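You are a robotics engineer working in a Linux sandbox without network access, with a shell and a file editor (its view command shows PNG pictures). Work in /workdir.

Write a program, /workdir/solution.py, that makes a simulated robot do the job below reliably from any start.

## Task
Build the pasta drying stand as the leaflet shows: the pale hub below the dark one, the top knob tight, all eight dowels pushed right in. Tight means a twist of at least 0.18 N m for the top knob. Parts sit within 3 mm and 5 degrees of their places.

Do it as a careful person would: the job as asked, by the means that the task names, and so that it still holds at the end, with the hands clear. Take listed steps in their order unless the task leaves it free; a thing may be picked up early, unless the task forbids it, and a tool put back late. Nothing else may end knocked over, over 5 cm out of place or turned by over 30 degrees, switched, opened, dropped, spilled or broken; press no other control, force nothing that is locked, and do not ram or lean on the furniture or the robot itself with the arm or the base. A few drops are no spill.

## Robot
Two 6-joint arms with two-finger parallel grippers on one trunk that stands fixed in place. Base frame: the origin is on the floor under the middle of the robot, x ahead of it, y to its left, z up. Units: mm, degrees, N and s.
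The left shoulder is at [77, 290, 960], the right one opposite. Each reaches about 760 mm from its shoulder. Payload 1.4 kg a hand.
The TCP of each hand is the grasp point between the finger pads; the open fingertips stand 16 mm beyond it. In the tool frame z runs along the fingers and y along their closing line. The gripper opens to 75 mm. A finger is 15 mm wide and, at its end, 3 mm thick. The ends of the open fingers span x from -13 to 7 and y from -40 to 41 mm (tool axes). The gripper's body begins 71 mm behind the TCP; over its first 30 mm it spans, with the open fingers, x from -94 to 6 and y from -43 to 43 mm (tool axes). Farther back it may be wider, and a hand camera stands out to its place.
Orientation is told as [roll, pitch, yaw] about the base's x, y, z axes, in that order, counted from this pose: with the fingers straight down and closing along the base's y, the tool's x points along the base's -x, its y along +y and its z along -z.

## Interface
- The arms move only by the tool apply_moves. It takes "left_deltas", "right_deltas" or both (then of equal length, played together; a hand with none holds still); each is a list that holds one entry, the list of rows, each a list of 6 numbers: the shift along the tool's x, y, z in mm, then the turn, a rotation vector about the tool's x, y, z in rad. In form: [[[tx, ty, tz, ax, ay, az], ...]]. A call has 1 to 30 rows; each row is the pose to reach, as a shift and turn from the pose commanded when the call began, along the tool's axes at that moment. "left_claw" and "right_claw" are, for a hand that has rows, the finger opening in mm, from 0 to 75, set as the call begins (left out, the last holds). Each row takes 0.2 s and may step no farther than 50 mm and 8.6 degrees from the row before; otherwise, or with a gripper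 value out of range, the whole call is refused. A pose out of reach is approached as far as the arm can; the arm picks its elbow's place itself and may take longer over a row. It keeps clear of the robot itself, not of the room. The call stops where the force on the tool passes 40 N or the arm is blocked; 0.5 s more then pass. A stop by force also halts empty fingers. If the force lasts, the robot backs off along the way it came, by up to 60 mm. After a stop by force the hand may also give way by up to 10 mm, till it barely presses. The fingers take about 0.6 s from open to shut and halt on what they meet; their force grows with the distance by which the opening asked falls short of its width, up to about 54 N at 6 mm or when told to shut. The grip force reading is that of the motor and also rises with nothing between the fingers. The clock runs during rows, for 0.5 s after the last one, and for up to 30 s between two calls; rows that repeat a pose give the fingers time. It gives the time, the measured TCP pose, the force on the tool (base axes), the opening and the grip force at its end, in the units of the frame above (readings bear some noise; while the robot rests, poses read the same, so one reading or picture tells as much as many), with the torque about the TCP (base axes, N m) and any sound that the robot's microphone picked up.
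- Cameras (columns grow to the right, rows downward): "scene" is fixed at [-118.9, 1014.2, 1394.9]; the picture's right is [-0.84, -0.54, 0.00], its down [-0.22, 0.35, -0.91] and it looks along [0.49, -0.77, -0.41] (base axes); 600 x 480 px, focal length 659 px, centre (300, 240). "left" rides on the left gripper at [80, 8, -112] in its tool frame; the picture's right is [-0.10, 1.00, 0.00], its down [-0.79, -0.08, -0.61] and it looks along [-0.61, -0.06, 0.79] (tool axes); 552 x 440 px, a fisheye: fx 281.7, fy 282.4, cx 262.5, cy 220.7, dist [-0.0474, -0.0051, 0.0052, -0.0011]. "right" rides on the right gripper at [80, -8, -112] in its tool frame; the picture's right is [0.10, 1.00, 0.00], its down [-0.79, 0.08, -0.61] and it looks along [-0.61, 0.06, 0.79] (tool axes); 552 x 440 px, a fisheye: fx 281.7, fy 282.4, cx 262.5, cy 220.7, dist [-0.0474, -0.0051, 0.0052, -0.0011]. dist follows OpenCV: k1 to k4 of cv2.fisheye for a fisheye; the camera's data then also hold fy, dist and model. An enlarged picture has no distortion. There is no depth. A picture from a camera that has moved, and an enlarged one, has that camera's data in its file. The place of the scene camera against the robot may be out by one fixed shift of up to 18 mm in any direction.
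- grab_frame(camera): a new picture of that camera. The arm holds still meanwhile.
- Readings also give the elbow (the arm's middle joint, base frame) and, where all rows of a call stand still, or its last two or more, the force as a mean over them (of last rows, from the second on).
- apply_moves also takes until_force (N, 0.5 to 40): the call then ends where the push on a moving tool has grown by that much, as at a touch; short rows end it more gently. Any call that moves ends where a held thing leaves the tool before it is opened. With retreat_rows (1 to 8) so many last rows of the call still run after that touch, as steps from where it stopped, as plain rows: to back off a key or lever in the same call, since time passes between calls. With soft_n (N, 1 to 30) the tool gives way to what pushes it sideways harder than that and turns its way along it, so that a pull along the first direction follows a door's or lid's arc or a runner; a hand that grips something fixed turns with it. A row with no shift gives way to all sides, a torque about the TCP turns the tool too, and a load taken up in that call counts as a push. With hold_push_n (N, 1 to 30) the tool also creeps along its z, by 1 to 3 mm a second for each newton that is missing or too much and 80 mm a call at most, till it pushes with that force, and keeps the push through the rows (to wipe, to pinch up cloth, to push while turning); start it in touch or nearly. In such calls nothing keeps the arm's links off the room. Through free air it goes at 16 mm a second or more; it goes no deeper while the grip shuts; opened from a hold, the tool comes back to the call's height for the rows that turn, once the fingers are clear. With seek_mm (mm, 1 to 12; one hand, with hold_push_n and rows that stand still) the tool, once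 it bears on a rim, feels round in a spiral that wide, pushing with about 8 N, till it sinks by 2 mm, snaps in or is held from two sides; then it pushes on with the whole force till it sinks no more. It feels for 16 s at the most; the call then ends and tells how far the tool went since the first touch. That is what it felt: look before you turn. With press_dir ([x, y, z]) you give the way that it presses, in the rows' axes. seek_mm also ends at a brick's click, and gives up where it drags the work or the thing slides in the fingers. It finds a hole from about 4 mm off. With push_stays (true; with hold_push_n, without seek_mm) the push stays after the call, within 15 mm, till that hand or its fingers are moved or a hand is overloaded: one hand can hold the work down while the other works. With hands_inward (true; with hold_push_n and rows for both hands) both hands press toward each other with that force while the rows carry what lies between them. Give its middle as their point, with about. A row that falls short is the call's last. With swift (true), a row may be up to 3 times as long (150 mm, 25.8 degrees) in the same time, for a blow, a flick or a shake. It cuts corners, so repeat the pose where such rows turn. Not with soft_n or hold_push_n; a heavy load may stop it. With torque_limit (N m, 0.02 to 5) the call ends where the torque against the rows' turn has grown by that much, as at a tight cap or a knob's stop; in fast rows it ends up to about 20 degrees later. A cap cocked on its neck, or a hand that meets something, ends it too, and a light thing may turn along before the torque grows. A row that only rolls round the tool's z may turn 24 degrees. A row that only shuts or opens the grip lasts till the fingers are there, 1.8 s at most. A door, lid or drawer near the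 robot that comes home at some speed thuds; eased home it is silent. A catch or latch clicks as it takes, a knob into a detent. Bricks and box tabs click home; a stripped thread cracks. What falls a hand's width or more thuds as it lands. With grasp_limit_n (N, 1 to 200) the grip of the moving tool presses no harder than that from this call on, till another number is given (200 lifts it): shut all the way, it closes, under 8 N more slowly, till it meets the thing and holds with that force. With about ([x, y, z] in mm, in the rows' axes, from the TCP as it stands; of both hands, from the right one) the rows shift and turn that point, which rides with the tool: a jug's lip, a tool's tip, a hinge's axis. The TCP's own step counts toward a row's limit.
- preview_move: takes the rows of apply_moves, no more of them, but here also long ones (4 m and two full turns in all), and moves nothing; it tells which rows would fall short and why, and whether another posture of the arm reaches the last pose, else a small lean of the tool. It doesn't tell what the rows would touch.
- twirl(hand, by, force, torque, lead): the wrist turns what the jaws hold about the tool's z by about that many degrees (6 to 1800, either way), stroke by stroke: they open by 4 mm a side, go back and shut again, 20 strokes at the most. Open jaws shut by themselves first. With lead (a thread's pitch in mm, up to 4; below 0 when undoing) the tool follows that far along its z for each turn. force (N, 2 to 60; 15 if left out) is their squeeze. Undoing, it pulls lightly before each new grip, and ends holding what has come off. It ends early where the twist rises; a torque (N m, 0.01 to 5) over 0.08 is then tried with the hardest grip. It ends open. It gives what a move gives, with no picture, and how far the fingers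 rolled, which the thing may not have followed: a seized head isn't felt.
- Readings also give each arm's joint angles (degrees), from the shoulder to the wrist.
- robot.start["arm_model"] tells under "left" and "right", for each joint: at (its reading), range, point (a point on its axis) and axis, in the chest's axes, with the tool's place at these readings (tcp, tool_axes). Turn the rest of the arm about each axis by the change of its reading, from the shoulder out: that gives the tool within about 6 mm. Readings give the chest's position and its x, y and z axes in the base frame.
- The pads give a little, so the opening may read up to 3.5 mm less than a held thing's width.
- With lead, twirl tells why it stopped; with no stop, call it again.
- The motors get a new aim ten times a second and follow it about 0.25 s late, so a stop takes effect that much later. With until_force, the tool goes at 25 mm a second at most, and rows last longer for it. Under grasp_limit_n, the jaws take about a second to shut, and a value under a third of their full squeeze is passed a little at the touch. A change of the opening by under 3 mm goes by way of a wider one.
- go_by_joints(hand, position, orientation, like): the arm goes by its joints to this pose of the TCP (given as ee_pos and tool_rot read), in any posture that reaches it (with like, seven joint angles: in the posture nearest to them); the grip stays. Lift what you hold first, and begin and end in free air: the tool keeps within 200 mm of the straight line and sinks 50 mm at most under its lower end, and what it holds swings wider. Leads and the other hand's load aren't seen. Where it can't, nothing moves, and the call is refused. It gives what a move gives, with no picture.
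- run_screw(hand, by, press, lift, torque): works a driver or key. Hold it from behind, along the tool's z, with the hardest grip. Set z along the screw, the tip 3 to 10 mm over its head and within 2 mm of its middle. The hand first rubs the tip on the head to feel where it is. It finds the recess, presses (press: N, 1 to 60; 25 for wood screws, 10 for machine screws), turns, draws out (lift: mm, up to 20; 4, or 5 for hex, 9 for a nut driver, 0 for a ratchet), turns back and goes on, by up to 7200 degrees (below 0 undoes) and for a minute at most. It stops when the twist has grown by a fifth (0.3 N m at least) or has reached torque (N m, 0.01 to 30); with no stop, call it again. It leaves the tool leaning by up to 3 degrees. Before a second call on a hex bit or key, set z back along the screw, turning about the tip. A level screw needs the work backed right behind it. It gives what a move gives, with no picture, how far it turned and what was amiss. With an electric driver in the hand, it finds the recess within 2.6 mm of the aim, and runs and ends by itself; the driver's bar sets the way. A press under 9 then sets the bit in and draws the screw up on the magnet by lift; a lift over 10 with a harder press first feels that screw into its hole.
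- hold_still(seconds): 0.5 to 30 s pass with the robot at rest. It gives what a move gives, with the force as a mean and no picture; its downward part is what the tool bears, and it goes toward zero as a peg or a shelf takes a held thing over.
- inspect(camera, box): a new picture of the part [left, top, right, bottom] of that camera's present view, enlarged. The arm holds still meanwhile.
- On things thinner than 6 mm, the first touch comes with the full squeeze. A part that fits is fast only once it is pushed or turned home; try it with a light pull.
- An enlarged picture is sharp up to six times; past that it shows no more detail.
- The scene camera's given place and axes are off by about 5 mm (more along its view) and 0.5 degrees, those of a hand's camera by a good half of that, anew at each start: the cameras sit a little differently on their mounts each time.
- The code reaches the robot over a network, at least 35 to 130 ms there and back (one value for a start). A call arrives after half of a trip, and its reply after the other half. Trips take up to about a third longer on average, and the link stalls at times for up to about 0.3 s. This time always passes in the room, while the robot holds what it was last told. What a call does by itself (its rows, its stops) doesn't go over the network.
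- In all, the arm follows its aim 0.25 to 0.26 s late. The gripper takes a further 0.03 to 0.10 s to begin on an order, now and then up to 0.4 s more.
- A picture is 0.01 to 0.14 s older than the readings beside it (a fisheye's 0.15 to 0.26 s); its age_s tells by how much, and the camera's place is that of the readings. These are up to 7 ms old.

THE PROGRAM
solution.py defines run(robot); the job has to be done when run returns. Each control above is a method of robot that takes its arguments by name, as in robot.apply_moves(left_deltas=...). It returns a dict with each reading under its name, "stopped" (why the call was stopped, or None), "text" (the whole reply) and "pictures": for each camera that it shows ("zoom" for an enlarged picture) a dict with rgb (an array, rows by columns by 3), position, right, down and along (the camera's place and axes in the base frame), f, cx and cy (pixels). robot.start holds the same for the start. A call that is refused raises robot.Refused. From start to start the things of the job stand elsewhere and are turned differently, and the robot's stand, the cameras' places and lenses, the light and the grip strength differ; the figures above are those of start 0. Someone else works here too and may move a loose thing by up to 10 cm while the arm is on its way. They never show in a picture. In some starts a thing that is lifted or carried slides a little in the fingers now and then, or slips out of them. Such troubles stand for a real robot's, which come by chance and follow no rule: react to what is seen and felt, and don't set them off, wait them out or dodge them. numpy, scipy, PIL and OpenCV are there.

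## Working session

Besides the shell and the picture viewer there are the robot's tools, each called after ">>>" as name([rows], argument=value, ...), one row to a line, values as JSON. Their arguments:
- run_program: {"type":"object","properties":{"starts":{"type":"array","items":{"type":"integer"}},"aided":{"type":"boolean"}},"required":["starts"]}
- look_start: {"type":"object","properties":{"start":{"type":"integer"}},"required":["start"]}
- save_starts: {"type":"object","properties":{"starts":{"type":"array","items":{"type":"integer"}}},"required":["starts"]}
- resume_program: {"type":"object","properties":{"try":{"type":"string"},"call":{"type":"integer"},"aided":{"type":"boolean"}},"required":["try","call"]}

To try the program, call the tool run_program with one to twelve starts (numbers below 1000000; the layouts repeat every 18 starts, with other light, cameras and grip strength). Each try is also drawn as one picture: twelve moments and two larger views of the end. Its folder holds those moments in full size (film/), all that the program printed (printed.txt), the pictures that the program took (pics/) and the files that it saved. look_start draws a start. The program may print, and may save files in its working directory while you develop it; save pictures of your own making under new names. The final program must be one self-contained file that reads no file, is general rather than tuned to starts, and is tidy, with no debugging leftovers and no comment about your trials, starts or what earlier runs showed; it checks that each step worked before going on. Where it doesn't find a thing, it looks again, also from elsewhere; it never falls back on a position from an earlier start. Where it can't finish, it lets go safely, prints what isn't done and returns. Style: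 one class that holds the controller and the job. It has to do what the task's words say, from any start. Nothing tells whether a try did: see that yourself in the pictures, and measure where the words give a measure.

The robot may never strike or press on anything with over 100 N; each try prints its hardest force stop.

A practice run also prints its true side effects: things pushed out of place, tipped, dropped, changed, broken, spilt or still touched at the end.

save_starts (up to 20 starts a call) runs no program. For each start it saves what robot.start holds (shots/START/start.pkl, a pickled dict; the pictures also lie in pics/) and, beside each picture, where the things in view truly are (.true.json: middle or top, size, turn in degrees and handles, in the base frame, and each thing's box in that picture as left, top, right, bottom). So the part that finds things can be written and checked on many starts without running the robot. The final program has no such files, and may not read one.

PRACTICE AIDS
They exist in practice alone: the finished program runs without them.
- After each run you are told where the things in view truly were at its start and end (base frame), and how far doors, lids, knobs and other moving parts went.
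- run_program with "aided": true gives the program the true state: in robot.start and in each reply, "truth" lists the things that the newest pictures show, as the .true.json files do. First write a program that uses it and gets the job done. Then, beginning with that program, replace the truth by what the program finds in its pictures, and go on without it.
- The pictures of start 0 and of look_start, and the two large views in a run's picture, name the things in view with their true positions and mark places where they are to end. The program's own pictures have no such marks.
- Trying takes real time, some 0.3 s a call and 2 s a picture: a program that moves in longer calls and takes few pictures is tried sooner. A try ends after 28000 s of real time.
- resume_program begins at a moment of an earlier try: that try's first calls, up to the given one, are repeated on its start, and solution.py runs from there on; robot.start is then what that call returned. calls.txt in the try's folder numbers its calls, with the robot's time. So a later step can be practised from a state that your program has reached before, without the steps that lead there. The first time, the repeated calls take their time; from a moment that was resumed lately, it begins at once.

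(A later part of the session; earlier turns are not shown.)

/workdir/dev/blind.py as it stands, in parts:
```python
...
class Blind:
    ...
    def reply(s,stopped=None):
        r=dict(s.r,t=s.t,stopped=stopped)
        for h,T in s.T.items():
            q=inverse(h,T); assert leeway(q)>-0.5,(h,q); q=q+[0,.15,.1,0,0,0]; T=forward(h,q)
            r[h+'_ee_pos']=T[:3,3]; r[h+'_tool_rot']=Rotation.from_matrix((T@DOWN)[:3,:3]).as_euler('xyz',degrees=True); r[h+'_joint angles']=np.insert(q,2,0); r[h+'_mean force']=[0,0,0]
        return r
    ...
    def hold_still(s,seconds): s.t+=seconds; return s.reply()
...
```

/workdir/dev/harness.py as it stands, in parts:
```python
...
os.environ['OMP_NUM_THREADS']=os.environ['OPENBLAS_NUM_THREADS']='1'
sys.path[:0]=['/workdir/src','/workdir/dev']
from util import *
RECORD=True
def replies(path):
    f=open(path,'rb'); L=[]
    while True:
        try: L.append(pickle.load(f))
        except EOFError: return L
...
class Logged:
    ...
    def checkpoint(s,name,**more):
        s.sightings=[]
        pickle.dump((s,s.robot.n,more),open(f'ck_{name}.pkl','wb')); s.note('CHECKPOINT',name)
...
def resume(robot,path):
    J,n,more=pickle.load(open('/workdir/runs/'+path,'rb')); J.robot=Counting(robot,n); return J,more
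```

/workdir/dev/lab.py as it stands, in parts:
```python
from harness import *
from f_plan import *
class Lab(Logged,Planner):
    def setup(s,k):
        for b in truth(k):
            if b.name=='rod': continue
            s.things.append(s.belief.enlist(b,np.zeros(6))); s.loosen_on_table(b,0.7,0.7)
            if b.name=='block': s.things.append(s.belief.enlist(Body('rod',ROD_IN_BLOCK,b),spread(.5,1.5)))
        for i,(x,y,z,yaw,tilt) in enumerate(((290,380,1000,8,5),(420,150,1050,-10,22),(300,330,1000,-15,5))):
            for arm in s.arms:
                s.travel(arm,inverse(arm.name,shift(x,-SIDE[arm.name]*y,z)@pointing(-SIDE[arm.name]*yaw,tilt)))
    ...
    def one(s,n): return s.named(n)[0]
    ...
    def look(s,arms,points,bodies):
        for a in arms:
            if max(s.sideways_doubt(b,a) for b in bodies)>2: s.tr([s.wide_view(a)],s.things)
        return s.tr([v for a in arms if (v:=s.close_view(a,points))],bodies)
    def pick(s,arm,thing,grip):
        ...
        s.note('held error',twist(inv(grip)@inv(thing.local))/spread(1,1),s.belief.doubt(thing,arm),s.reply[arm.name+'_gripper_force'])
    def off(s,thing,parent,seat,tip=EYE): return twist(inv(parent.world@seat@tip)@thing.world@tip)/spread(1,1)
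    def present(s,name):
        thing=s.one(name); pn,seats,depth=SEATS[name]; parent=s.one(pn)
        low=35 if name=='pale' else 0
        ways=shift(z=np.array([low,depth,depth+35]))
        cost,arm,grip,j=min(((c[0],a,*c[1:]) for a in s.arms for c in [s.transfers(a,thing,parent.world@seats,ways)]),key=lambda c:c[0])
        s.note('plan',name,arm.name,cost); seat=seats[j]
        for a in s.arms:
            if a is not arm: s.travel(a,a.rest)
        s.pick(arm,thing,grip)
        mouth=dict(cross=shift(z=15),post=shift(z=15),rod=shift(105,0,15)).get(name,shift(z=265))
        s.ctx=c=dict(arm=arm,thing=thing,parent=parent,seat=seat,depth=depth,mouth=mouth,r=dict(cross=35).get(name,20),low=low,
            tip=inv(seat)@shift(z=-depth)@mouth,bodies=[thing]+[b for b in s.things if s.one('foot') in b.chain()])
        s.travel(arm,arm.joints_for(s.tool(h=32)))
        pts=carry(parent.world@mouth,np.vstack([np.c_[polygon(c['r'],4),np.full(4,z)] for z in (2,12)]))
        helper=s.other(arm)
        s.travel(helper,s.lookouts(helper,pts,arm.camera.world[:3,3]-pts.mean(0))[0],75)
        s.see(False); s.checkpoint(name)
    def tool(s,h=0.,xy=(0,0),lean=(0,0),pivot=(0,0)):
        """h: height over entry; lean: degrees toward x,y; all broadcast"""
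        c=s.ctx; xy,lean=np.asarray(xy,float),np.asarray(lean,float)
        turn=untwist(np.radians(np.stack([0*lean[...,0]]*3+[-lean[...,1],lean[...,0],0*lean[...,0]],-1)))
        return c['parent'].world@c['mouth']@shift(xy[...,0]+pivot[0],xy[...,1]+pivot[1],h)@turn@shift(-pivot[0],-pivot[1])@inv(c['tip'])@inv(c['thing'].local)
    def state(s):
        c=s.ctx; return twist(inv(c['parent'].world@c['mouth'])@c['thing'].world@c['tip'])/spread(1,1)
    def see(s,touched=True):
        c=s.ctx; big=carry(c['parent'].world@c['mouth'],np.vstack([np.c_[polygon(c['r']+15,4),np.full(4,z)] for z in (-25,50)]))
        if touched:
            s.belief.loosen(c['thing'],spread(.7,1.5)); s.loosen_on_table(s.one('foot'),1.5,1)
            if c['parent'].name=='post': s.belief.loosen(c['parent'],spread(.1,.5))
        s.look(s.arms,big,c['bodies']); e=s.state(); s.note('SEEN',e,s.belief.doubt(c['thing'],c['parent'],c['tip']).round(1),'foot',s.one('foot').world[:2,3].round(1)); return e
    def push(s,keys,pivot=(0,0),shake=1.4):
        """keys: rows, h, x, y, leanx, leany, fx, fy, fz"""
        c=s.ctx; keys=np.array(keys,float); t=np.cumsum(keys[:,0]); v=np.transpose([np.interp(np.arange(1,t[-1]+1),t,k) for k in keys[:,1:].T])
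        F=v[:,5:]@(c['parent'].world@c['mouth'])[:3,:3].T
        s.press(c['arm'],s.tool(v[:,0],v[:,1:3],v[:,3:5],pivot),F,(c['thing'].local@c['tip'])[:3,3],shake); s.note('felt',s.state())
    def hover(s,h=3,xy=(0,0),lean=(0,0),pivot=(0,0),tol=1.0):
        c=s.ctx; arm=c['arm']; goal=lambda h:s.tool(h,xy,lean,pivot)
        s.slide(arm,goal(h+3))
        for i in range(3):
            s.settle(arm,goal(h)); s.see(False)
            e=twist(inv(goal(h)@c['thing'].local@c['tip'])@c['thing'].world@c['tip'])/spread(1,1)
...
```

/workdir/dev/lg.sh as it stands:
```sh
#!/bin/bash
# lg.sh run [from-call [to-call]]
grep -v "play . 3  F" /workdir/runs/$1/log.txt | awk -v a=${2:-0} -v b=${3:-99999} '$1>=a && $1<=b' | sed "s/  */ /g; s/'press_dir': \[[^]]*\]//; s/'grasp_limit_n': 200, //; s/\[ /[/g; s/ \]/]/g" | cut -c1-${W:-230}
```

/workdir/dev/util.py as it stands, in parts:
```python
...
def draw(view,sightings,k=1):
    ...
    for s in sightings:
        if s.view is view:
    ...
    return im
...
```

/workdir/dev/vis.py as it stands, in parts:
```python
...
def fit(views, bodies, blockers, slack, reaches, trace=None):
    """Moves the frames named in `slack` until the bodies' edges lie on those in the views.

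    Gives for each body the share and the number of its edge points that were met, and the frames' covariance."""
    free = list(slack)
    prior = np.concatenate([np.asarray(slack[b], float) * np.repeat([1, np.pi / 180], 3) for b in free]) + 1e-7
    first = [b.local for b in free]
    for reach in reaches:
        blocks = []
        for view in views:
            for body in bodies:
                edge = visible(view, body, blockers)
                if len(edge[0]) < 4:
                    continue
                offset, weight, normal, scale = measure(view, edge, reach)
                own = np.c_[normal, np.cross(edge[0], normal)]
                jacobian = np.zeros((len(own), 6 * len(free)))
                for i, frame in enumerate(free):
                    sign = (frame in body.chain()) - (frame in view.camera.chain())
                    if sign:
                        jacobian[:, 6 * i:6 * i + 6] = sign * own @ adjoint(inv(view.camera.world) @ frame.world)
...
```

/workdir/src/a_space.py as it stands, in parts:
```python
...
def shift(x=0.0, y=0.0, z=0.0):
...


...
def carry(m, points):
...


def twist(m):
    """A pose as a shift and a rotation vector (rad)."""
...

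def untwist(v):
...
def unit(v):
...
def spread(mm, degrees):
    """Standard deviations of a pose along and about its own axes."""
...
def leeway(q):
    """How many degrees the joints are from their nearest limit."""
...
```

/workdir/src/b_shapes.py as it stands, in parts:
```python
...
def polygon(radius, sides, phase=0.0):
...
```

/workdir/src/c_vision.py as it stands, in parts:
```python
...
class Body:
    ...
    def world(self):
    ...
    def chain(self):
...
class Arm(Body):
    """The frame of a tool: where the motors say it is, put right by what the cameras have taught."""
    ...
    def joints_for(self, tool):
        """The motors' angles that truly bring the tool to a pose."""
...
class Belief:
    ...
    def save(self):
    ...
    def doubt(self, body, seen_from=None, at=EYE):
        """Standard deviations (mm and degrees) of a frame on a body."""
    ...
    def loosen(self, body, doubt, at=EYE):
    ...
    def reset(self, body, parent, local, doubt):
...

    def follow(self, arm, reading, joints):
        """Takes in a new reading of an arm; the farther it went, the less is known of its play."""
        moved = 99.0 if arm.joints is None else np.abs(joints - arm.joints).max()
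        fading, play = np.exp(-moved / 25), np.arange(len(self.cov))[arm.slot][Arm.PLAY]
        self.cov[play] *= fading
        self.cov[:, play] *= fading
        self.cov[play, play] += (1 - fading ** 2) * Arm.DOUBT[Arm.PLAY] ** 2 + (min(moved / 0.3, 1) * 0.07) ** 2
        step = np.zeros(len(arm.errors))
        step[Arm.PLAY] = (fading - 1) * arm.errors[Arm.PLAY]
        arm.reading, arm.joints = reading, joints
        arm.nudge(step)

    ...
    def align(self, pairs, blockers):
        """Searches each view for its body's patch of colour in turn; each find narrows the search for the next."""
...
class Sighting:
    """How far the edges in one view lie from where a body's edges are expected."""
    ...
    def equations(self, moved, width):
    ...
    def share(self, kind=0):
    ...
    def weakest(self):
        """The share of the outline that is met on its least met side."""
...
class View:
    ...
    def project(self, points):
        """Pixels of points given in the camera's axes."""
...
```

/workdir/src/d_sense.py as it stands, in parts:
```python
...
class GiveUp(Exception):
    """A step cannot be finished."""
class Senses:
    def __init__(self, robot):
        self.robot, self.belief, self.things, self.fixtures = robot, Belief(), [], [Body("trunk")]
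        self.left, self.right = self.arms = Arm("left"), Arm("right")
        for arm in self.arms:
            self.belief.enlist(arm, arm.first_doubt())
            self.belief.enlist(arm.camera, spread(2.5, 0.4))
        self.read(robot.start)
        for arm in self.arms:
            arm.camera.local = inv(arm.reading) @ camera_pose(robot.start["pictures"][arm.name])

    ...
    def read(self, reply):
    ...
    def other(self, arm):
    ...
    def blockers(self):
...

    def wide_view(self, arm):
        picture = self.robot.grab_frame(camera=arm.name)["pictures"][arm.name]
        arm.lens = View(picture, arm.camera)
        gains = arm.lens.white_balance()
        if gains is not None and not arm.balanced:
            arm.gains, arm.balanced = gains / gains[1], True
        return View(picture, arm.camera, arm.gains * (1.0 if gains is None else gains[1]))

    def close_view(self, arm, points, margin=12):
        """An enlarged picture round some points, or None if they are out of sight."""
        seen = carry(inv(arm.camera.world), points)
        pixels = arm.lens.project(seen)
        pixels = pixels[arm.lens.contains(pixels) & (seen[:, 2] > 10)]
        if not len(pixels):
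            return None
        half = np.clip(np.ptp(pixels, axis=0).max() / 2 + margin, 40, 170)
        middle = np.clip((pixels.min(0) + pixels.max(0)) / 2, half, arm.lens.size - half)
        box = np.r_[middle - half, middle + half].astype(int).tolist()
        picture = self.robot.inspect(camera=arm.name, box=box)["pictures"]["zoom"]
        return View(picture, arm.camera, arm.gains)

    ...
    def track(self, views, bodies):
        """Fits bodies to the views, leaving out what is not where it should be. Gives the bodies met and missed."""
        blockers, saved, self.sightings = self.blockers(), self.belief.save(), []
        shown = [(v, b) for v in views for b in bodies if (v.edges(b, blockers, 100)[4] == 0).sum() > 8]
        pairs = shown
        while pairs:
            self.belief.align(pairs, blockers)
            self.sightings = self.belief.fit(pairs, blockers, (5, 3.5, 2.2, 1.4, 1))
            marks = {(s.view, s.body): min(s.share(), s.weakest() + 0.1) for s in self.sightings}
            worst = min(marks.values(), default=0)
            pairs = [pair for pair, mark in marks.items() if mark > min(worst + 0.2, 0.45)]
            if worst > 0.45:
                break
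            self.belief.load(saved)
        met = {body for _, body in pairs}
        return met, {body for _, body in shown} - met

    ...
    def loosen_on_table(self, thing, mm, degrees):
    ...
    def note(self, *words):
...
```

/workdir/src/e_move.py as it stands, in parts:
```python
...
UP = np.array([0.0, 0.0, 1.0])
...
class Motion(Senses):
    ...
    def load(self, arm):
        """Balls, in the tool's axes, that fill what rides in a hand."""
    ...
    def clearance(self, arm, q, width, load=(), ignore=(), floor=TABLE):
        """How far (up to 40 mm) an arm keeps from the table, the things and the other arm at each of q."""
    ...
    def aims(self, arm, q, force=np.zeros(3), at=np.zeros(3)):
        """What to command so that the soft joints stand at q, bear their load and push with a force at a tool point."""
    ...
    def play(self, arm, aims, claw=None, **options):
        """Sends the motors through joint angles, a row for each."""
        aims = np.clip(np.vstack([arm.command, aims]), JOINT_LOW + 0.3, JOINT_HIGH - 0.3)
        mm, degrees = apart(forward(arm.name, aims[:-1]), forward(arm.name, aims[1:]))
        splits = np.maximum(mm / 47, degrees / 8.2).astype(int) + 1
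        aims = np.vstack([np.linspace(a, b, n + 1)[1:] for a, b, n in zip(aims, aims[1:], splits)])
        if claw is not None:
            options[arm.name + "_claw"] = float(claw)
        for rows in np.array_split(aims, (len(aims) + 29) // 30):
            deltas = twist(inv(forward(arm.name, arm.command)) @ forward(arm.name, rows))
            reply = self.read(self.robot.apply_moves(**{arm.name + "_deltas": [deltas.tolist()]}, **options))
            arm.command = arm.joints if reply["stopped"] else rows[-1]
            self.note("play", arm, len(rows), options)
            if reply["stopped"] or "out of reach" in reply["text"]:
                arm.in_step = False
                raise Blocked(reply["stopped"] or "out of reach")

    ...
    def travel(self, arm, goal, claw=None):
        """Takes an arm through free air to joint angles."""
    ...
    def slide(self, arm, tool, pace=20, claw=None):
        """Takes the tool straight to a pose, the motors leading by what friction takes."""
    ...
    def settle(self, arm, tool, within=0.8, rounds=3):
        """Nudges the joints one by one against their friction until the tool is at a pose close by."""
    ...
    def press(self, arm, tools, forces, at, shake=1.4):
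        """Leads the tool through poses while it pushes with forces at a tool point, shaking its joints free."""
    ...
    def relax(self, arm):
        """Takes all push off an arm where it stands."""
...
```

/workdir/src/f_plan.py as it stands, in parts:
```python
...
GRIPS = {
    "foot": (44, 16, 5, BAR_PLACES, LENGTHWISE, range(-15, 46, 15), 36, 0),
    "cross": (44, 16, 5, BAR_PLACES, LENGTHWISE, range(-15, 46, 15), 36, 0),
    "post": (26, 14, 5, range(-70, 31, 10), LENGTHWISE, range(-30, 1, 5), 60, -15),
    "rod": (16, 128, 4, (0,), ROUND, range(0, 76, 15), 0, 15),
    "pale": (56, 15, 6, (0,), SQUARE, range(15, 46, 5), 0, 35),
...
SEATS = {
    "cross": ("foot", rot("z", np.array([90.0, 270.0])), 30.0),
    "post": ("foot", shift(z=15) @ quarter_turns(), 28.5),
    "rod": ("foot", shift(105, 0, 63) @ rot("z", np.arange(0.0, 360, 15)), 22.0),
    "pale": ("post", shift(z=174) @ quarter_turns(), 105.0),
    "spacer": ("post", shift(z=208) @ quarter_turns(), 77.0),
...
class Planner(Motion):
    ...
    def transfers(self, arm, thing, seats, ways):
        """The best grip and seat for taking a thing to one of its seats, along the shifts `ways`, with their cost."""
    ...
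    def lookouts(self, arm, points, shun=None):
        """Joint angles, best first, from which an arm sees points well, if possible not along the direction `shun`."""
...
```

```bash
cd /workdir
cat > src/g_fit.py <<'E'
from f_plan import *


class Mating:
    """A held part on its way into its seat on a host.

    Places are told in the frame of the mouth, where the part enters: z leads out of it."""

    def __init__(self, arm, thing, host, seat, mouth, depth):
        self.arm, self.thing, self.host, self.seat, self.mouth, self.depth = arm, thing, host, seat, mouth, depth
        self.tip = inv(seat) @ shift(*(-depth * mouth[:3, 2])) @ mouth

    @property
    def frame(self):
        return self.host.world @ self.mouth

    def tools(self, states):
        """Tool poses that put the part's tip at states: shifts in mm and turns in degrees."""
        return self.frame @ untwist(states * spread(1, 1)) @ inv(self.thing.local @ self.tip)

    def state(self):
        return twist(inv(self.frame) @ self.thing.world @ self.tip) / spread(1, 1)

    def surroundings(self, radius, heights):
        return carry(self.frame, np.vstack([np.c_[polygon(radius, 4), np.full(4, z)] for z in heights]))


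def placed(side=(0, 0), height=0.0, lean=(0, 0), turn=0.0):
    """The state of a part that leans by some degrees toward x and y."""
    return np.array([*side, height, -lean[1], lean[0], turn], float)


# The drags by which a part finds its seat: the height at which it rests, how far short of the seat it starts, the way
# it is dragged and how it leans. The side that hangs low dips into the opening and stops the drag at the right place.
DRAGS = {
    "cross": [(0, (6, 7), (1, 0), (3, 0)), (-15, (0, 7), (0, 1), (0, -2.5))],
    "post": [(0, (3.5, 3.5), (1, 1), (5.5, 5.5))],
    "rod": [(0, (1.6, 1.6), (0.7, 0.7), (8, 8))],
    **dict.fromkeys(("pale", "spacer", "dark", "disc"), [(0, (2.8, 2.8), (1, 1), (-5.5, -5.5))]),
}


class Fitter(Planner):

    def push(self, m, start, *stages, shake=0.9):
        """Leads a mating from a start (state, force) through stages (rows, state, force)."""
        keys = np.array([np.r_[state, force] for *_, state, force in (start, *stages)])
        times = np.cumsum([0] + [rows for rows, *_ in stages])
        rows = np.transpose([np.interp(np.arange(1, times[-1] + 1), times, key) for key in keys.T])
        self.press(m.arm, m.tools(rows[:, :6]), rows[:, 6:] @ m.frame[:3, :3].T, (m.thing.local @ m.tip)[:3, 3], shake)
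        self.note("felt", m.state())
        return m.state()

    def drag(self, m, level, side, way, lean, force=2.5):
        """Sets the leaning part down beside its seat and drags it until it is caught; tells whether it sank in."""
        aim, down = placed(side, level - 1.5, lean), -force * UP
        state = landed = self.push(m, (placed(side, m.state()[2], lean), 0 * UP), (4, aim, 0 * UP), (3, aim, down), (3, aim, down))
        for _ in range(6):
            if state[2] < min(landed[2], level) - 2.5 or (state[:2] @ way) > 2 * way @ way:
                break
            state = self.push(m, (aim, down), (4, (aim := aim + placed(3 * way)), down), (1, aim, down))
        if state[2] > level - 6:
            along = down + np.r_[0.8 * unit(way), 0]
            upright = placed(state[:2], state[2] - 1)
            state = self.push(m, (placed(state[:2], state[2], lean), along), (8, upright, along), (2, upright, along))
            if state[2] > level - 4:
                twisted = [(rows, upright + placed(turn=turn), along) for rows, turn in ((3, 2), (6, -2), (3, 0))]
                state = self.push(m, (upright, along), *twisted)
        return state[2] < level - 4
E
python3 - <<'E'
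import re
p='/workdir/dev/lab.py'; s=open(p).read()
s=s[:s.index("    def off(s")]
s=s.replace("from f_plan import *","from g_fit import *").replace("Lab(Logged,Planner)","Lab(Logged,Fitter)")
s+='''    def present(s,name):
        thing=s.one(name); pn,seats,depth=SEATS[name]; parent=s.one(pn)
        low=35 if name=='pale' else 0
        ways=shift(z=np.array([low,depth,depth+35]))
        cost,arm,grip,j=min(((c[0],a,*c[1:]) for a in s.arms for c in [s.transfers(a,thing,parent.world@seats,ways)]),key=lambda c:c[0])
        s.note('plan',name,arm.name,cost); seat=seats[j]
        for a in s.arms:
            if a is not arm: s.travel(a,a.rest)
        s.pick(arm,thing,grip)
        mouth=dict(cross=shift(z=15),post=shift(z=15),rod=shift(105,0,15)).get(name,shift(z=265))
        s.m=m=Mating(arm,thing,parent,seat,mouth,depth)
        s.travel(arm,arm.joints_for(m.tools(placed(height=32))))
        pts=m.surroundings(35 if name=='cross' else 20,(2,12))
        helper=s.other(arm)
        s.travel(helper,s.lookouts(helper,pts,arm.camera.world[:3,3]-pts.mean(0))[0],75)
        s.see(False); s.checkpoint(name)
    def see(s,touched=True,mm=2):
        m=s.m
        if touched:
            s.belief.loosen(m.thing,spread(.7,1.5)); s.loosen_on_table(s.one('foot'),mm,mm/2)
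            if m.host.name=='post': s.belief.loosen(m.host,spread(.1,.5))
        s.look(s.arms,m.surroundings(50 if m.thing.name=='cross' else 35,(-25,50)),[m.thing]+[b for b in s.things if s.one('foot') in b.chain() and b is not m.thing])
        e=m.state(); s.note('SEEN',e,s.belief.doubt(m.thing,m.host,m.tip).round(1),'foot',s.one('foot').world[:2,3].round(1)); return e
    def enter(s,signs=(1,1)):
        m=s.m; signs=np.array(signs)
        for i,(level,short,way,lean) in enumerate(DRAGS[m.thing.name]):
            side,way,lean=-signs*short,signs*way,signs*lean
            if i==0:
                if m.host.name=='post': s.slide(m.arm,m.tools(placed(height=19))); s.settle(m.arm,m.tools(placed(height=18)),1.2,2); s.see(False); s.slide(m.arm,m.tools(placed(height=8)),5)
                s.slide(m.arm,m.tools(placed(side,7,lean)),10); s.see(False)
            else:
                side=np.where(short,side,m.state()[:2])
            ok=s.drag(m,level,side,way,lean); s.note('DRAG',ok); s.see(mm=4)
            if not ok: return False
        return True
    def home(s,force=8,low=0):
        m=s.m; st=m.state(); end=placed(height=low-m.depth); n=int((st[2]-end[2])/5)+3
        s.push(m,(placed(height=st[2]),-2.5*UP),(n,end,-2.5*UP*(not low)),*([(3,end,-force*UP),(3,end,-force*UP),(3,end,0*UP)] if not low else []))
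    def release(s,lift=60):
        m=s.m; arm=m.arm; thing=m.thing; s.relax(arm)
        arm.held=None; s.play(arm,[s.aims(arm,arm.joints)]*2,min(GRIPS[thing.name][0]+16,75))
        s.belief.reset(thing,m.host,m.seat,spread(.2,.4))
        s.slide(arm,arm.world@shift(z=-lift),25)
        s.see(); s.checkpoint(thing.name+'_done')
    def insert(s):
        m=s.m
        for signs in ((1,1),(-1,1),(1,-1)):
            if s.enter(signs): break
            s.relax(m.arm); s.slide(m.arm,shift(z=12-m.state()[2])@m.arm.world,8); s.see()
        else: raise GiveUp('not in')
        low=35 if m.thing.name=='pale' else 0
        s.home(low=low)
        if s.see()[2]>low-m.depth+4: raise GiveUp('not home')
        s.release()
'''
open(p,'w').write(s)
E
cat > solution.py <<'E'
import sys; sys.path.insert(0,'/workdir/dev')
from lab import *
def run(robot):
    J,_=resume(robot,'018_start3/ck_cross.pkl'); c=J.ctx
    J.m=Mating(c['arm'],c['thing'],c['parent'],c['seat'],c['mouth'],c['depth'])
    try:
        J.insert()
        for n in ('post','rod','pale','spacer','dark','disc'): J.present(n); J.insert()
    except (GiveUp,Blocked) as e: print(repr(e))
E
```

```text
(no output)
```

>>> resume_program(try="018_start3", call=38, aided=true)

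```text
start 3: the program ran to its end; ended at 155 s after 78 calls; force stops 0; side effects: tree post is still touched; picture: runs/020_start3/film.png
truly, at the start (base frame, mm): drilled foot bar middle [442.0, 62.0, 755.0], turned 168.0 degrees; cross bar middle [540.0, 191.0, 755.0], turned -178.0 degrees; post middle [527.0, -168.0, 753.0], turned -85.0 degrees; lifting rod middle [498.0, -385.0, 818.0], turned -143.0 degrees; pale hub middle [360.0, -260.0, 754.0], turned 176.0 degrees; dowel middle [416.0, 400.0, 757.0], turned 175.0 degrees; dowel middle [458.0, 396.0, 757.0], turned 175.0 degrees; dowel middle [499.0, 392.0, 757.0], turned 175.0 degrees; dowel middle [541.0, 388.0, 757.0], turned 175.0 degrees; dark hub middle [460.0, -286.0, 754.0], turned -110.0 degrees; dowel middle [583.0, 384.0, 757.0], turned 175.0 degrees; dowel middle [625.0, 380.0, 757.0], turned 175.0 degrees; dowel middle [667.0, 376.0, 757.0], turned 175.0 degrees; dowel middle [709.0, 372.0, 757.0], turned 175.0 degrees; spacer middle [538.0, -57.0, 760.0], turned 47.0 degrees; cover disc middle [552.0, -274.0, 745.0], turned -120.0 degrees
truly, at the end (base frame, mm): drilled foot bar middle [425.0, 64.0, 755.0], turned 166.0 degrees; cross bar middle [425.0, 64.0, 755.0], turned 76.0 degrees; post middle [428.0, 61.0, 948.0], turned -15.0 degrees; lifting rod middle [498.0, -385.0, 818.0], turned -143.0 degrees; pale hub middle [360.0, -260.0, 754.0], turned 176.0 degrees; dowel middle [416.0, 400.0, 757.0], turned 175.0 degrees; dowel middle [458.0, 396.0, 757.0], turned 175.0 degrees; dowel middle [499.0, 392.0, 757.0], turned 175.0 degrees; dowel middle [541.0, 388.0, 757.0], turned 175.0 degrees; dark hub middle [460.0, -286.0, 754.0], turned -110.0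 degrees; dowel middle [583.0, 384.0, 757.0], turned 175.0 degrees; dowel middle [625.0, 380.0, 757.0], turned 175.0 degrees; dowel middle [667.0, 376.0, 757.0], turned 175.0 degrees; dowel middle [708.0, 372.0, 757.0], turned 175.0 degrees; spacer middle [538.0, -57.0, 760.0], turned 47.0 degrees; cover disc middle [552.0, -274.0, 745.0], turned -120.0 degrees
Blocked('out of reach')
```

```bash
cd /workdir; W=150 dev/lg.sh 020_start3 | grep -v "play"; tail -3 runs/020_start3/log.txt
```

```text
41 55.5 look l:cro96 l:foo100 r:cro97 r:foo97 [-2.5 -0.4 -0.1] [-0.1 -0.6 0.2]
41 55.5 SEEN [-6.64 -2.32 8.16 0.38 2.96 -0.18] [0.7 0.1 0.1 0.1 0.2 0.1] foot [441.9 62.]
42 58.6 felt [-4.26 -7.34 -1.66 -0.12 2.77 0.01]
43 60.2 felt [-4.61 -7.06 -1.37 -0.02 2.97 0.02]
44 61.9 felt [-2.82 -7.53 -2.32 -0.02 2.98 0.02]
45 63.5 felt [3.53 -7.92 -5.95 -0.12 2.6 -0.06]
46 66.1 felt [11.36 -10.94 -13.93 -0.75 -1.47 0.01]
46 66.1 DRAG True
47 66.1 wide l:foo91 l:cro97 l:pos82 l:rod100 l:spa96 l:dis90 MISSED block [0.1 0.5 -0.]
49 66.1 look l:cro97 r:cro91 r:foo100 [0.3 0.1 -0.1] [0.1 -0.1 -0.2]
49 66.1 SEEN [0.8 -10.52 -13.13 -0.01 -1.64 1.85] [0.5 0.2 0.2 0.2 0.2 0.2] foot [431.8 64.5]
50 69.6 felt [-0.28 -8.03 -15.17 1.9 0.04 0.33]
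51 71.3 felt [0.15 -6.48 -15.47 1.9 0.03 0.13]
52 72.9 felt [0.33 -5.16 -15.17 1.89 0.03 0.03]
53 74.5 felt [0.79 -4.55 -15.27 1.89 0.03 0.03]
54 76.1 felt [0.75 -2.07 -15.45 1.25 0.14 0.21]
55 77.8 felt [1.34 1.27 -14.89 1.74 -0.06 0.24]
56 79.4 felt [1.65 2.88 -15.1 1.52 -0.16 0.33]
57 82.0 felt [1.44 2.66 -14.88 0.41 -0.05 -0.01]
58 85.0 felt [2.93 3.69 -18.85 0.21 -0.35 -0.31]
58 85.0 DRAG False
59 85.0 wide l:foo96 l:cro93 l:pos84 l:spa98 l:dis89 MISSED rod block [1.6 -0.2 0.4]
61 85.0 look l:cro99 l:foo95 r:cro91 r:foo99 [0.2 0. -0.1] [0.2 -0.2 0.]
61 85.0 SEEN [-0.06 0.37 -19.13 0.26 -0.28 0.21] [0.4 0.2 0.2 0.2 0.2 0.2] foot [428.6 63.7]
64 88.5 wide l:foo96 l:cro91 l:pos90 l:rod82 l:spa100 [-1.1 -0.3 0.5]
66 88.5 look l:cro98 l:foo98 r:cro99 r:foo98 [-0.1 -0. 0.1] [-0.1 0.3 -0.1]
66 88.5 SEEN [-1.15 0.29 9.81 0.28 0.14 0.22] [0.4 0.2 0.2 0.2 0.4 0.1] foot [428.4 63.9]
69 90.5 look l:cro99 l:foo91 r:cro100 r:foo98 [-1.2 0.4 -0.8] [0.1 0.1 -0.1]
69 90.5 SEEN [4.4 -4.29 9.9 0.25 -2.28 -0.37] [0.4 0.1 0.1 0.2 0.2 0.1] foot [428.4 64.]
70 93.5 felt [6.92 -5.34 -0.71 -0.07 -2.98 -0.25]
71 95.1 felt [6.43 -5.59 -1.07 -0.06 -3.18 -0.24]
72 96.7 felt [2.8 -5.13 -1.4 -0.06 -3.19 -0.23]
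73 98.3 felt [-0.11 -5.85 -1.82 -0.05 -3.19 -0.12]
74 100.0 felt [-0.91 -7.64 -7.34 -0.34 -3.79 -0.19]
74 100.0 DRAG True
75 100.0 wide l:foo95 l:cro91 l:pos89 l:blo53 l:rod100 l:spa97 l:dis87 [-0.3 -0.4 0.6]
77 100.0 look l:cro96 l:foo94 r:cro100 r:foo95 [0.1 -0. -0.1] [0.2 -0. 0.]
77 100.0 SEEN [-0.06 -7.5 -7.43 0.09 -4.27 -0.25] [0.4 0.2 0.2 0.2 0.5 0.1] foot [428.6 63.7]
78 103.4 felt [-0.1 -6.74 -16.54 2.38 -0.01 -0.02]
79 105.0 felt [0.55 -4.75 -16.73 2.37 -0.11 -0.22]
80 106.6 felt [0.96 -4.39 -16.84 2.26 -0.11 -0.23]
81 108.3 felt [0.53 -3.69 -16.57 2.26 -0.01 -0.23]
82 109.9 felt [1.18 0.2 -16.31 2. 0. 0.27]
83 111.5 felt [1.28 3.04 -16.51 1.98 -0.1 0.37]
84 114.3 felt [1.95 4.66 -21.54 0.66 -0.09 -0.17]
84 114.3 DRAG True
85 114.3 wide l:foo95 l:cro93 l:pos87 l:rod99 l:spa100 l:dis99 MISSED block [1.9 -0.4 0.8]
87 114.3 look l:cro98 r:cro99 r:foo99 [0.2 -0. -0.2] [0.1 0. -0.1]
87 114.3 SEEN [0.17 0.43 -22.08 0.65 -0.28 -0.01] [0.4 0.3 0.1 0.2 0.2 0.1] foot [426. 62.]
88 118.5 felt [2.12 -1.96 -30.36 -0.15 -0.46 0.06]
89 118.5 wide l:foo98 l:cro79 l:pos87 l:blo73 l:rod97 l:spa100 l:dis92 [-1. 0.6 -0.4]
91 118.5 look l:cro99 r:cro99 r:foo100 [0.2 0. -0.1] [-0.1 -0. -0.1]
91 118.5 SEEN [-0.06 -0.09 -29.84 0.07 -0.27 0.01] [0.4 0.3 0.1 0.2 0.2 0.1] foot [424.7 63.3]
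95 123.2 wide l:foo97 l:cro90 l:pos78 l:rod80 MISSED spacer [0.8 -0.2 0.6]
97 123.2 look l:cro100 l:foo99 r:cro100 r:foo100 [0.2 -0. -0.1] [-0. -0. 0.1]
97 123.2 SEEN [-0.04 0.07 -30. 0.11 -0.07 -0.1] [0.2 0.2 0.1 0.2 0.2 0.1] foot [424.7 63.2]
97 123.2 CHECKPOINT cross_done
97 123.2 plan post right 4.275800374698109
100 132.4 wide r:foo92 r:cro91 r:pos94 r:blo90 r:dar81 r:spa92 r:dis71 [-0.2 0.6 -0.2]
101 132.4 look r:fin94 r:fin100 MISSED post [-1.2 0.7 1.9]
104 135.8 look r:pos100 r:fin100 r:fin100 [1.1 -0.1 1.7]
108 141.0 pick error [-0.13 0.08 0.61 0.04 0.06 0.08]
111 144.1 wide r:foo94 r:cro93 r:pos95 r:blo92 r:dar85 r:spa92 r:dis79 [-0.6 -0.1 0.5]
112 144.1 look r:pos97 r:fin88 MISSED finger+ [-0. 0. 0.]
112 144.1 held error [1. 0.16 -0.75 0.29 -0.46 0.1] [1.08 0.55 0.78 0.22 0.51 0.66] 56.9
115 153.3 wide l:foo94 l:cro96 l:pos91 l:blo85 l:pal94 l:dar78 l:spa83 l:dis71 l:kno91 MISSED rod dowel dowel dowel dowel dowel [1.5 2.3 0.3]
116 153.3 look l:foo65 l:cro98 MISSED post [0.1 -0.3 0.2]
116 153.3 SEEN [-1.42 4.7 24.84 0.88 -1.04 -1.17] [1.3 0.6 0.8 0.3 0.3 0.6] foot [424.6 63.7]
116 153.3 CHECKPOINT post
116 153.3 look l:foo65 l:cro98 MISSED post [ 0.1 -0.3  0.2]
116 153.3 SEEN [-1.42  4.7  24.84  0.88 -1.04 -1.17] [1.3 0.6 0.8 0.3 0.3 0.6] foot [424.6  63.7]
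116 153.3 CHECKPOINT post
```

```bash
cd /workdir; python3 -c "
import cv2,numpy as np
a=cv2.imread('runs/020_start3/z116.jpg');b=cv2.imread('runs/020_start3/film/'+sorted(__import__('os').listdir('runs/020_start3/film'))[-1]);c=cv2.imread('runs/020_start3/z101.jpg')
f=lambda i:cv2.resize(i,(i.shape[1]*500//i.shape[0],500))
cv2.imwrite('v/a.png',np.hstack([f(a),f(b),f(c)]))"; cd dev; python3 -W ignore -c "
from lab import *
J,_=resume(type('R',(),dict(start=0,Refused=0)),'020_start3/ck_post.pkl'); m=J.m
print(m.arm.joints, m.arm.world, inv(m.thing.local))
for s in ((1,1),(1,-1),(-1,1),(-1,-1)): print(m.arm.joints_for(m.tools(placed((0,0),0,np.array(s)*5.5))))
"
```

```text
[ 30.22  30.43 127.51 -68.11  44.43   4.22] [[ -0.02  -0.97   0.26 426.25]
 [  0.     0.26   0.97  53.49]
 [ -1.     0.02  -0.   937.77]
 [  0.     0.     0.     1.  ]] [[  0.01   0.     1.    -6.62]
 [  0.     1.    -0.     0.18]
 [ -1.     0.     0.01 114.06]
 [  0.     0.     0.     1.  ]]
[ 30.5   40.22 133.14 -92.59  43.63   4.21]
[ 34.55  31.52 127.22 -62.87  48.    -6.31]
[ 26.89  42.65 126.61 -88.98  40.66  15.91]
[ 30.59  34.93 120.27 -58.83  43.61   3.98]
```

View /workdir/v/a.png

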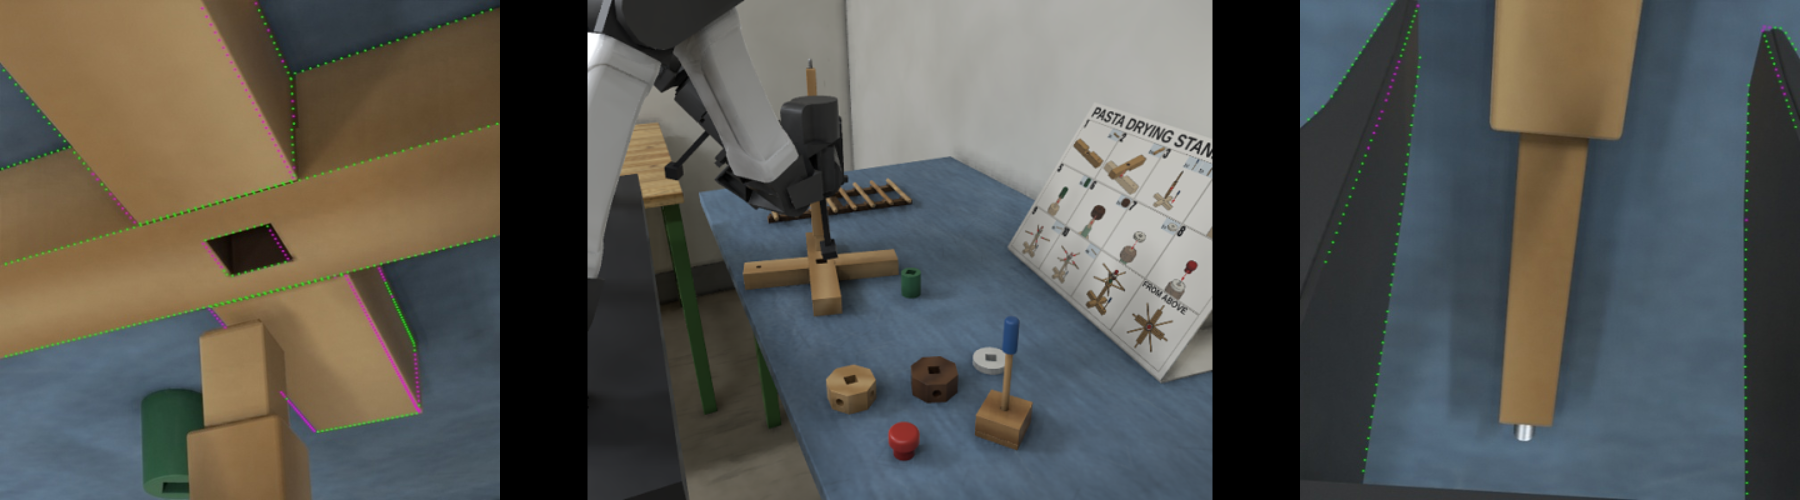

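```bash
cd /workdir/dev; cat >> harness.py <<'E'
class Stop(Exception): pass
class Replay:
    """feeds recorded replies back, whatever is asked; raises Stop after call `last`"""
    Refused=type('Refused',(Exception,),{})
    def __init__(s,run,last=10**9,skip=0):
        global RECORD; RECORD=False
        s.L=[x for x in replies(f'/workdir/runs/{run}/replies.pkl') if skip<x[0]<=last]; s.start=None
        d='/tmp/start'+run.split('start')[1]; os.makedirs(d,exist_ok=True); os.chdir(d); os.system('rm -f *')
        if os.path.exists(f'/workdir/runs/{run}/start.pkl'): s.start=pickle.load(open(f'/workdir/runs/{run}/start.pkl','rb'))
    def __getattr__(s,k):
        def g(**kw):
            if not s.L: raise Stop
            n,kk,_,r=s.L.pop(0); assert kk==k,(n,kk,k); return r
        return g
E
cat > t18.py <<'E'
from lab import *
J,_=resume(Replay('020_start3',116,97),'020_start3/ck_cross_done.pkl')
old=Lab.track
def track(s,views,bodies):
    if s.robot.n==116:
        v=views[0]; B=s.blockers()
        def show(): return draw(v,[g for b in bodies for g in [Sighting(v,b,B,1)] if g.count>5 and g.equations(np.zeros(6),2)])
        ims=[show()]; print(s.belief.doubt(s.m.thing,s.left.camera,s.m.tip))
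        s.belief.align([(v,b) for b in bodies],B); ims.append(show())
        S=s.belief.fit([(v,b) for b in bodies],B,(5,3.5,2.2,1.4,1)); ims.append(show()); print([(g.body.name,g.share(),g.weakest()) for g in S])
        cv2.imwrite('/workdir/v/a.png',np.hstack(ims)); raise Stop
    return old(s,views,bodies)
Lab.track=track
try: J.present('post')
except Stop: pass
E
python3 -W ignore t18.py
```

```text
[1.28 0.55 0.79 0.22 0.29 0.57]
[('post', np.float64(0.2558139534883721), np.float64(0.09656506362929262)), ('foot', np.float64(0.6606060606060606), np.float64(0.5520930158186781)), ('cross', np.float64(0.967741935483871), np.float64(0.4864042392550653))]
```

View /workdir/v/a.png

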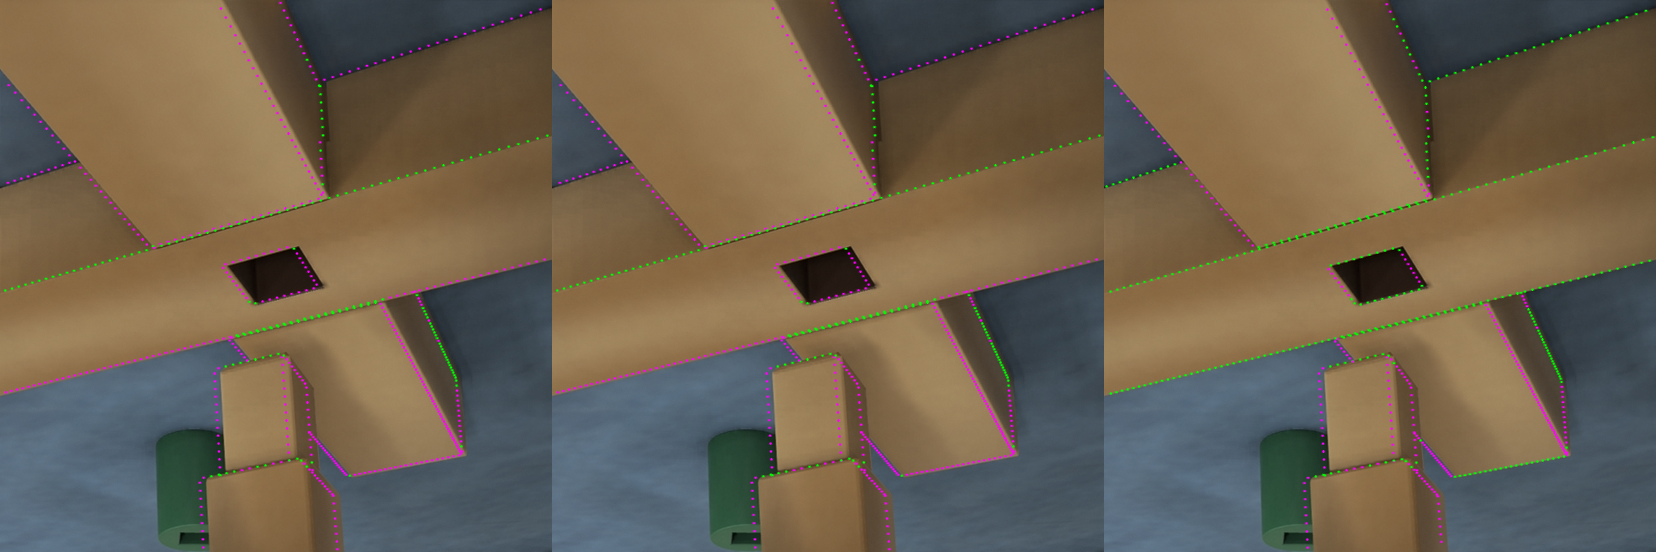

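```bash
cd /workdir; python3 - <<'E'
p='/workdir/src/d_sense.py'; s=open(p).read()
s=s.replace('''    def wide_view(self, arm):
''','''    def steady(self):
        """Lets the arms come to rest, since a picture is older than the readings."""
        if self.moved:
            self.moved = False
            self.read(self.robot.hold_still(seconds=0.5))

    def wide_view(self, arm):
        self.steady()
''')
s=s.replace('''        seen = carry(inv(arm.camera.world), points)
        pixels = arm.lens.project(seen)''','''        self.steady()
        seen = carry(inv(arm.camera.world), points)
        pixels = arm.lens.project(seen)''')
s=s.replace("        self.read(robot.start)\n","        self.moved = False\n        self.read(robot.start)\n")
s=s.replace('''        blockers, saved, self.sightings = self.blockers(), self.belief.save(), []
''','''        for view in views:
            self.belief.unsettle(view.camera.parent, 0.03)
        blockers, saved, self.sightings = self.blockers(), self.belief.save(), []
''')
open(p,'w').write(s)
p='/workdir/src/c_vision.py'; s=open(p).read()
s=s.replace('''    def follow(self, arm, reading, joints):''','''    def unsettle(self, arm, degrees):
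        play = np.arange(len(self.cov))[arm.slot][Arm.PLAY]
        self.cov[play, play] += np.square(degrees)

    def follow(self, arm, reading, joints):''')
s=s.replace('''        self.cov[play, play] += (1 - fading ** 2) * Arm.DOUBT[Arm.PLAY] ** 2 + (min(moved / 0.3, 1) * 0.07) ** 2
''','''        self.unsettle(arm, np.hypot(np.sqrt(1 - fading ** 2) * Arm.DOUBT[Arm.PLAY], min(moved / 0.3, 1) * 0.07))
''')
open(p,'w').write(s)
p='/workdir/src/e_move.py'; s=open(p).read()
s=s.replace('''            arm.command = arm.joints if reply["stopped"] else rows[-1]
''','''            arm.command, self.moved = arm.joints if reply["stopped"] else rows[-1], True
''')
open(p,'w').write(s)
p='/workdir/src/g_fit.py'; s=open(p).read()
s=s[:s.index("        for _ in range(6):")]+'''        sunk = min(landed[2], level) - 2.5
        for _ in range(6):
            if state[2] < sunk or state[:2] @ way > 2 * way @ way:
                break
            state = self.push(m, (aim, down), (4, (aim := aim + placed(3 * way)), down), (1, aim, down))
        along = np.r_[0.8 * unit(way) * (state[2] > sunk), 0]
        upright, firm = placed(state[:2], state[2] - 2), along + 1.8 * down
        state = self.push(m, (placed(state[:2], state[2], lean), down + along), (8, upright, firm), (1, upright, firm))
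        if state[2] > sunk - 2:
            twisted = [(rows, upright + placed(turn=turn), firm) for rows, turn in ((3, 2.5), (6, -2.5), (3, 0))]
            self.push(m, (upright, firm), *twisted)

    def drag_ways(self, m):
        """The ways to mirror a part's drags that the arm can follow, the easiest first."""
        ways = np.array([[1, 1], [1, -1], [-1, 1], [-1, -1]])
        states = np.array([[placed(-way * short, level, way * lean) for level, short, _, lean in DRAGS[m.thing.name]]
                           for way in ways])
        q = m.arm.joints_for(m.tools(states))
        room = np.nan_to_num(np.minimum(leeway(q), 12), nan=-99).min(1)
        q, ways, room = q[room > 2], ways[room > 2], room[room > 2]
        gap = self.clearance(m.arm, q, m.arm.width).min(1) if len(q) else 0
        return ways[np.argsort(-room - np.minimum(gap, 10), kind="stable")]
'''
s=s.replace("drags it until it is caught; tells whether it sank in.","drags it until it is caught, then rights it.")
open(p,'w').write(s)
p='/workdir/dev/lab.py'; s=open(p).read()
s=s.replace("ok=s.drag(m,level,side,way,lean); s.note('DRAG',ok); s.see(mm=4)","s.drag(m,level,side,way,lean); ok=s.see(mm=4)[2]<level-3; s.note('DRAG',ok)")
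s=s.replace("for signs in ((1,1),(-1,1),(1,-1)):","for signs in (list(s.drag_ways(m))*3)[:3]:")
open(p,'w').write(s)
E
cat > solution.py <<'E'
import sys; sys.path.insert(0,'/workdir/dev')
from lab import *
def run(robot):
    J,_=resume(robot,'020_start3/ck_cross_done.pkl'); J.moved=False
    try:
        for n in ('post','rod','pale','spacer','dark','disc'): J.present(n); J.insert()
    except (GiveUp,Blocked) as e: print(repr(e))
E
cat runs/020_start3/calls.txt | sed -n '1,2p;95,98p'
```

```text
1 0.8 s go_by_joints
2 2.4 s apply_moves
95 123.3 s grab_frame
96 123.8 s inspect
97 123.9 s inspect
98 128.1 s apply_moves
```

>>> resume_program(try="020_start3", call=97, aided=true)

```text
start 3: the program crashed; ended at 157 s after 22 calls; force stops 0; side effects: tree post is still touched; picture: runs/021_start3/film.png
truly, at the start (base frame, mm): drilled foot bar middle [442.0, 62.0, 755.0], turned 168.0 degrees; cross bar middle [540.0, 191.0, 755.0], turned -178.0 degrees; post middle [527.0, -168.0, 753.0], turned -85.0 degrees; lifting rod middle [498.0, -385.0, 818.0], turned -143.0 degrees; pale hub middle [360.0, -260.0, 754.0], turned 176.0 degrees; dowel middle [416.0, 400.0, 757.0], turned 175.0 degrees; dowel middle [458.0, 396.0, 757.0], turned 175.0 degrees; dowel middle [499.0, 392.0, 757.0], turned 175.0 degrees; dowel middle [541.0, 388.0, 757.0], turned 175.0 degrees; dark hub middle [460.0, -286.0, 754.0], turned -110.0 degrees; dowel middle [583.0, 384.0, 757.0], turned 175.0 degrees; dowel middle [625.0, 380.0, 757.0], turned 175.0 degrees; dowel middle [667.0, 376.0, 757.0], turned 175.0 degrees; dowel middle [709.0, 372.0, 757.0], turned 175.0 degrees; spacer middle [538.0, -57.0, 760.0], turned 47.0 degrees; cover disc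 middle [552.0, -274.0, 745.0], turned -120.0 degrees
truly, at the end (base frame, mm): drilled foot bar middle [425.0, 64.0, 755.0], turned 166.0 degrees; cross bar middle [425.0, 64.0, 755.0], turned 76.0 degrees; post middle [429.0, 61.0, 947.0], turned -15.0 degrees; lifting rod middle [498.0, -385.0, 818.0], turned -143.0 degrees; pale hub middle [360.0, -260.0, 754.0], turned 176.0 degrees; dowel middle [416.0, 400.0, 757.0], turned 175.0 degrees; dowel middle [541.0, 388.0, 757.0], turned 175.0 degrees; dark hub middle [460.0, -286.0, 754.0], turned -110.0 degrees; dowel middle [583.0, 384.0, 757.0], turned 175.0 degrees; dowel middle [625.0, 380.0, 757.0], turned 175.0 degrees; dowel middle [667.0, 376.0, 757.0], turned 175.0 degrees; dowel middle [708.0, 372.0, 757.0], turned 175.0 degrees; spacer middle [538.0, -57.0, 760.0], turned 47.0 degrees; cover disc middle [552.0, -274.0, 745.0], turned -120.0 degrees; top knob middle [380.0, -370.0, 755.0], turned -16.0 degrees; dowel rest middle [561.0, 386.0, 748.0], turned -95.0 degrees
Traceback (most recent call last):
  File "solution.py", line 6, in run
    for n in ('post','rod','pale','spacer','dark','disc'): J.present(n); J.insert()
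                                                                         ~~~~~~~~^^
  File "/workdir/dev/lab.py", line 85, in insert
    for signs in (list(s.drag_ways(m))*3)[:3]:
                       ~~~~~~~~~~~^^^
  File "/workdir/src/g_fit.py", line 75, in drag_ways
    q = m.arm.joints_for(m.tools(states))
                         ~~~~~~~^^^^^^^^
  File "/workdir/src/g_fit.py", line 19, in tools
    return self.frame @ untwist(states * spread(1, 1)) @ inv(self.thing.local @ self.tip)
                        ~~~~~~~^^^^^^^^^^^^^^^^^^^^^^^
  File "/workdir/src/a_space.py", line 55, in untwist
    return pose(Rotation.from_rotvec(v[..., 3:]).as_matrix(), v[..., :3])
                ~~~~~~~~~~~~~~~~~~~~^^^^^^^^^^^^
  File "scipy/spatial/transform/_rotation.pyx", line 1280, in scipy.spatial.transform._rotation.Rotation.from_rotvec
ValueError: Expected `rot_vec` to have shape (3,) or (N, 3), got (4, 1, 3)
```

```bash
cd /workdir; W=150 dev/lg.sh 021_start3 | grep -v "play\|wide"
```

```text
97 123.2 plan post right 4.275800374698109
102 133.4 look r:pos88 r:fin94 r:fin100 [-1.1 0.5 2.]
105 136.7 look r:pos100 r:fin100 r:fin100 [0.4 0.2 0.7]
109 141.8 pick error [-3.05 1.07 -3.74 -0.15 -0.61 -0.21]
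114 145.6 look r:pos100 r:fin100 MISSED finger+ [-0. 0. -0.]
114 145.6 held error [-2.14 0.16 -4.86 0.37 -1.09 -0.02] [1.12 0.55 0.76 0.21 0.52 0.65] 57.1
119 156.1 look l:pos94 l:foo98 l:cro100 [-0. -0.1 0.1]
119 156.1 SEEN [-0.74 3.66 24.8 0.93 -1.39 -0.81] [0.7 0.3 0.5 0.2 0.2 0.5] foot [424.6 63.7]
119 156.1 CHECKPOINT post
```

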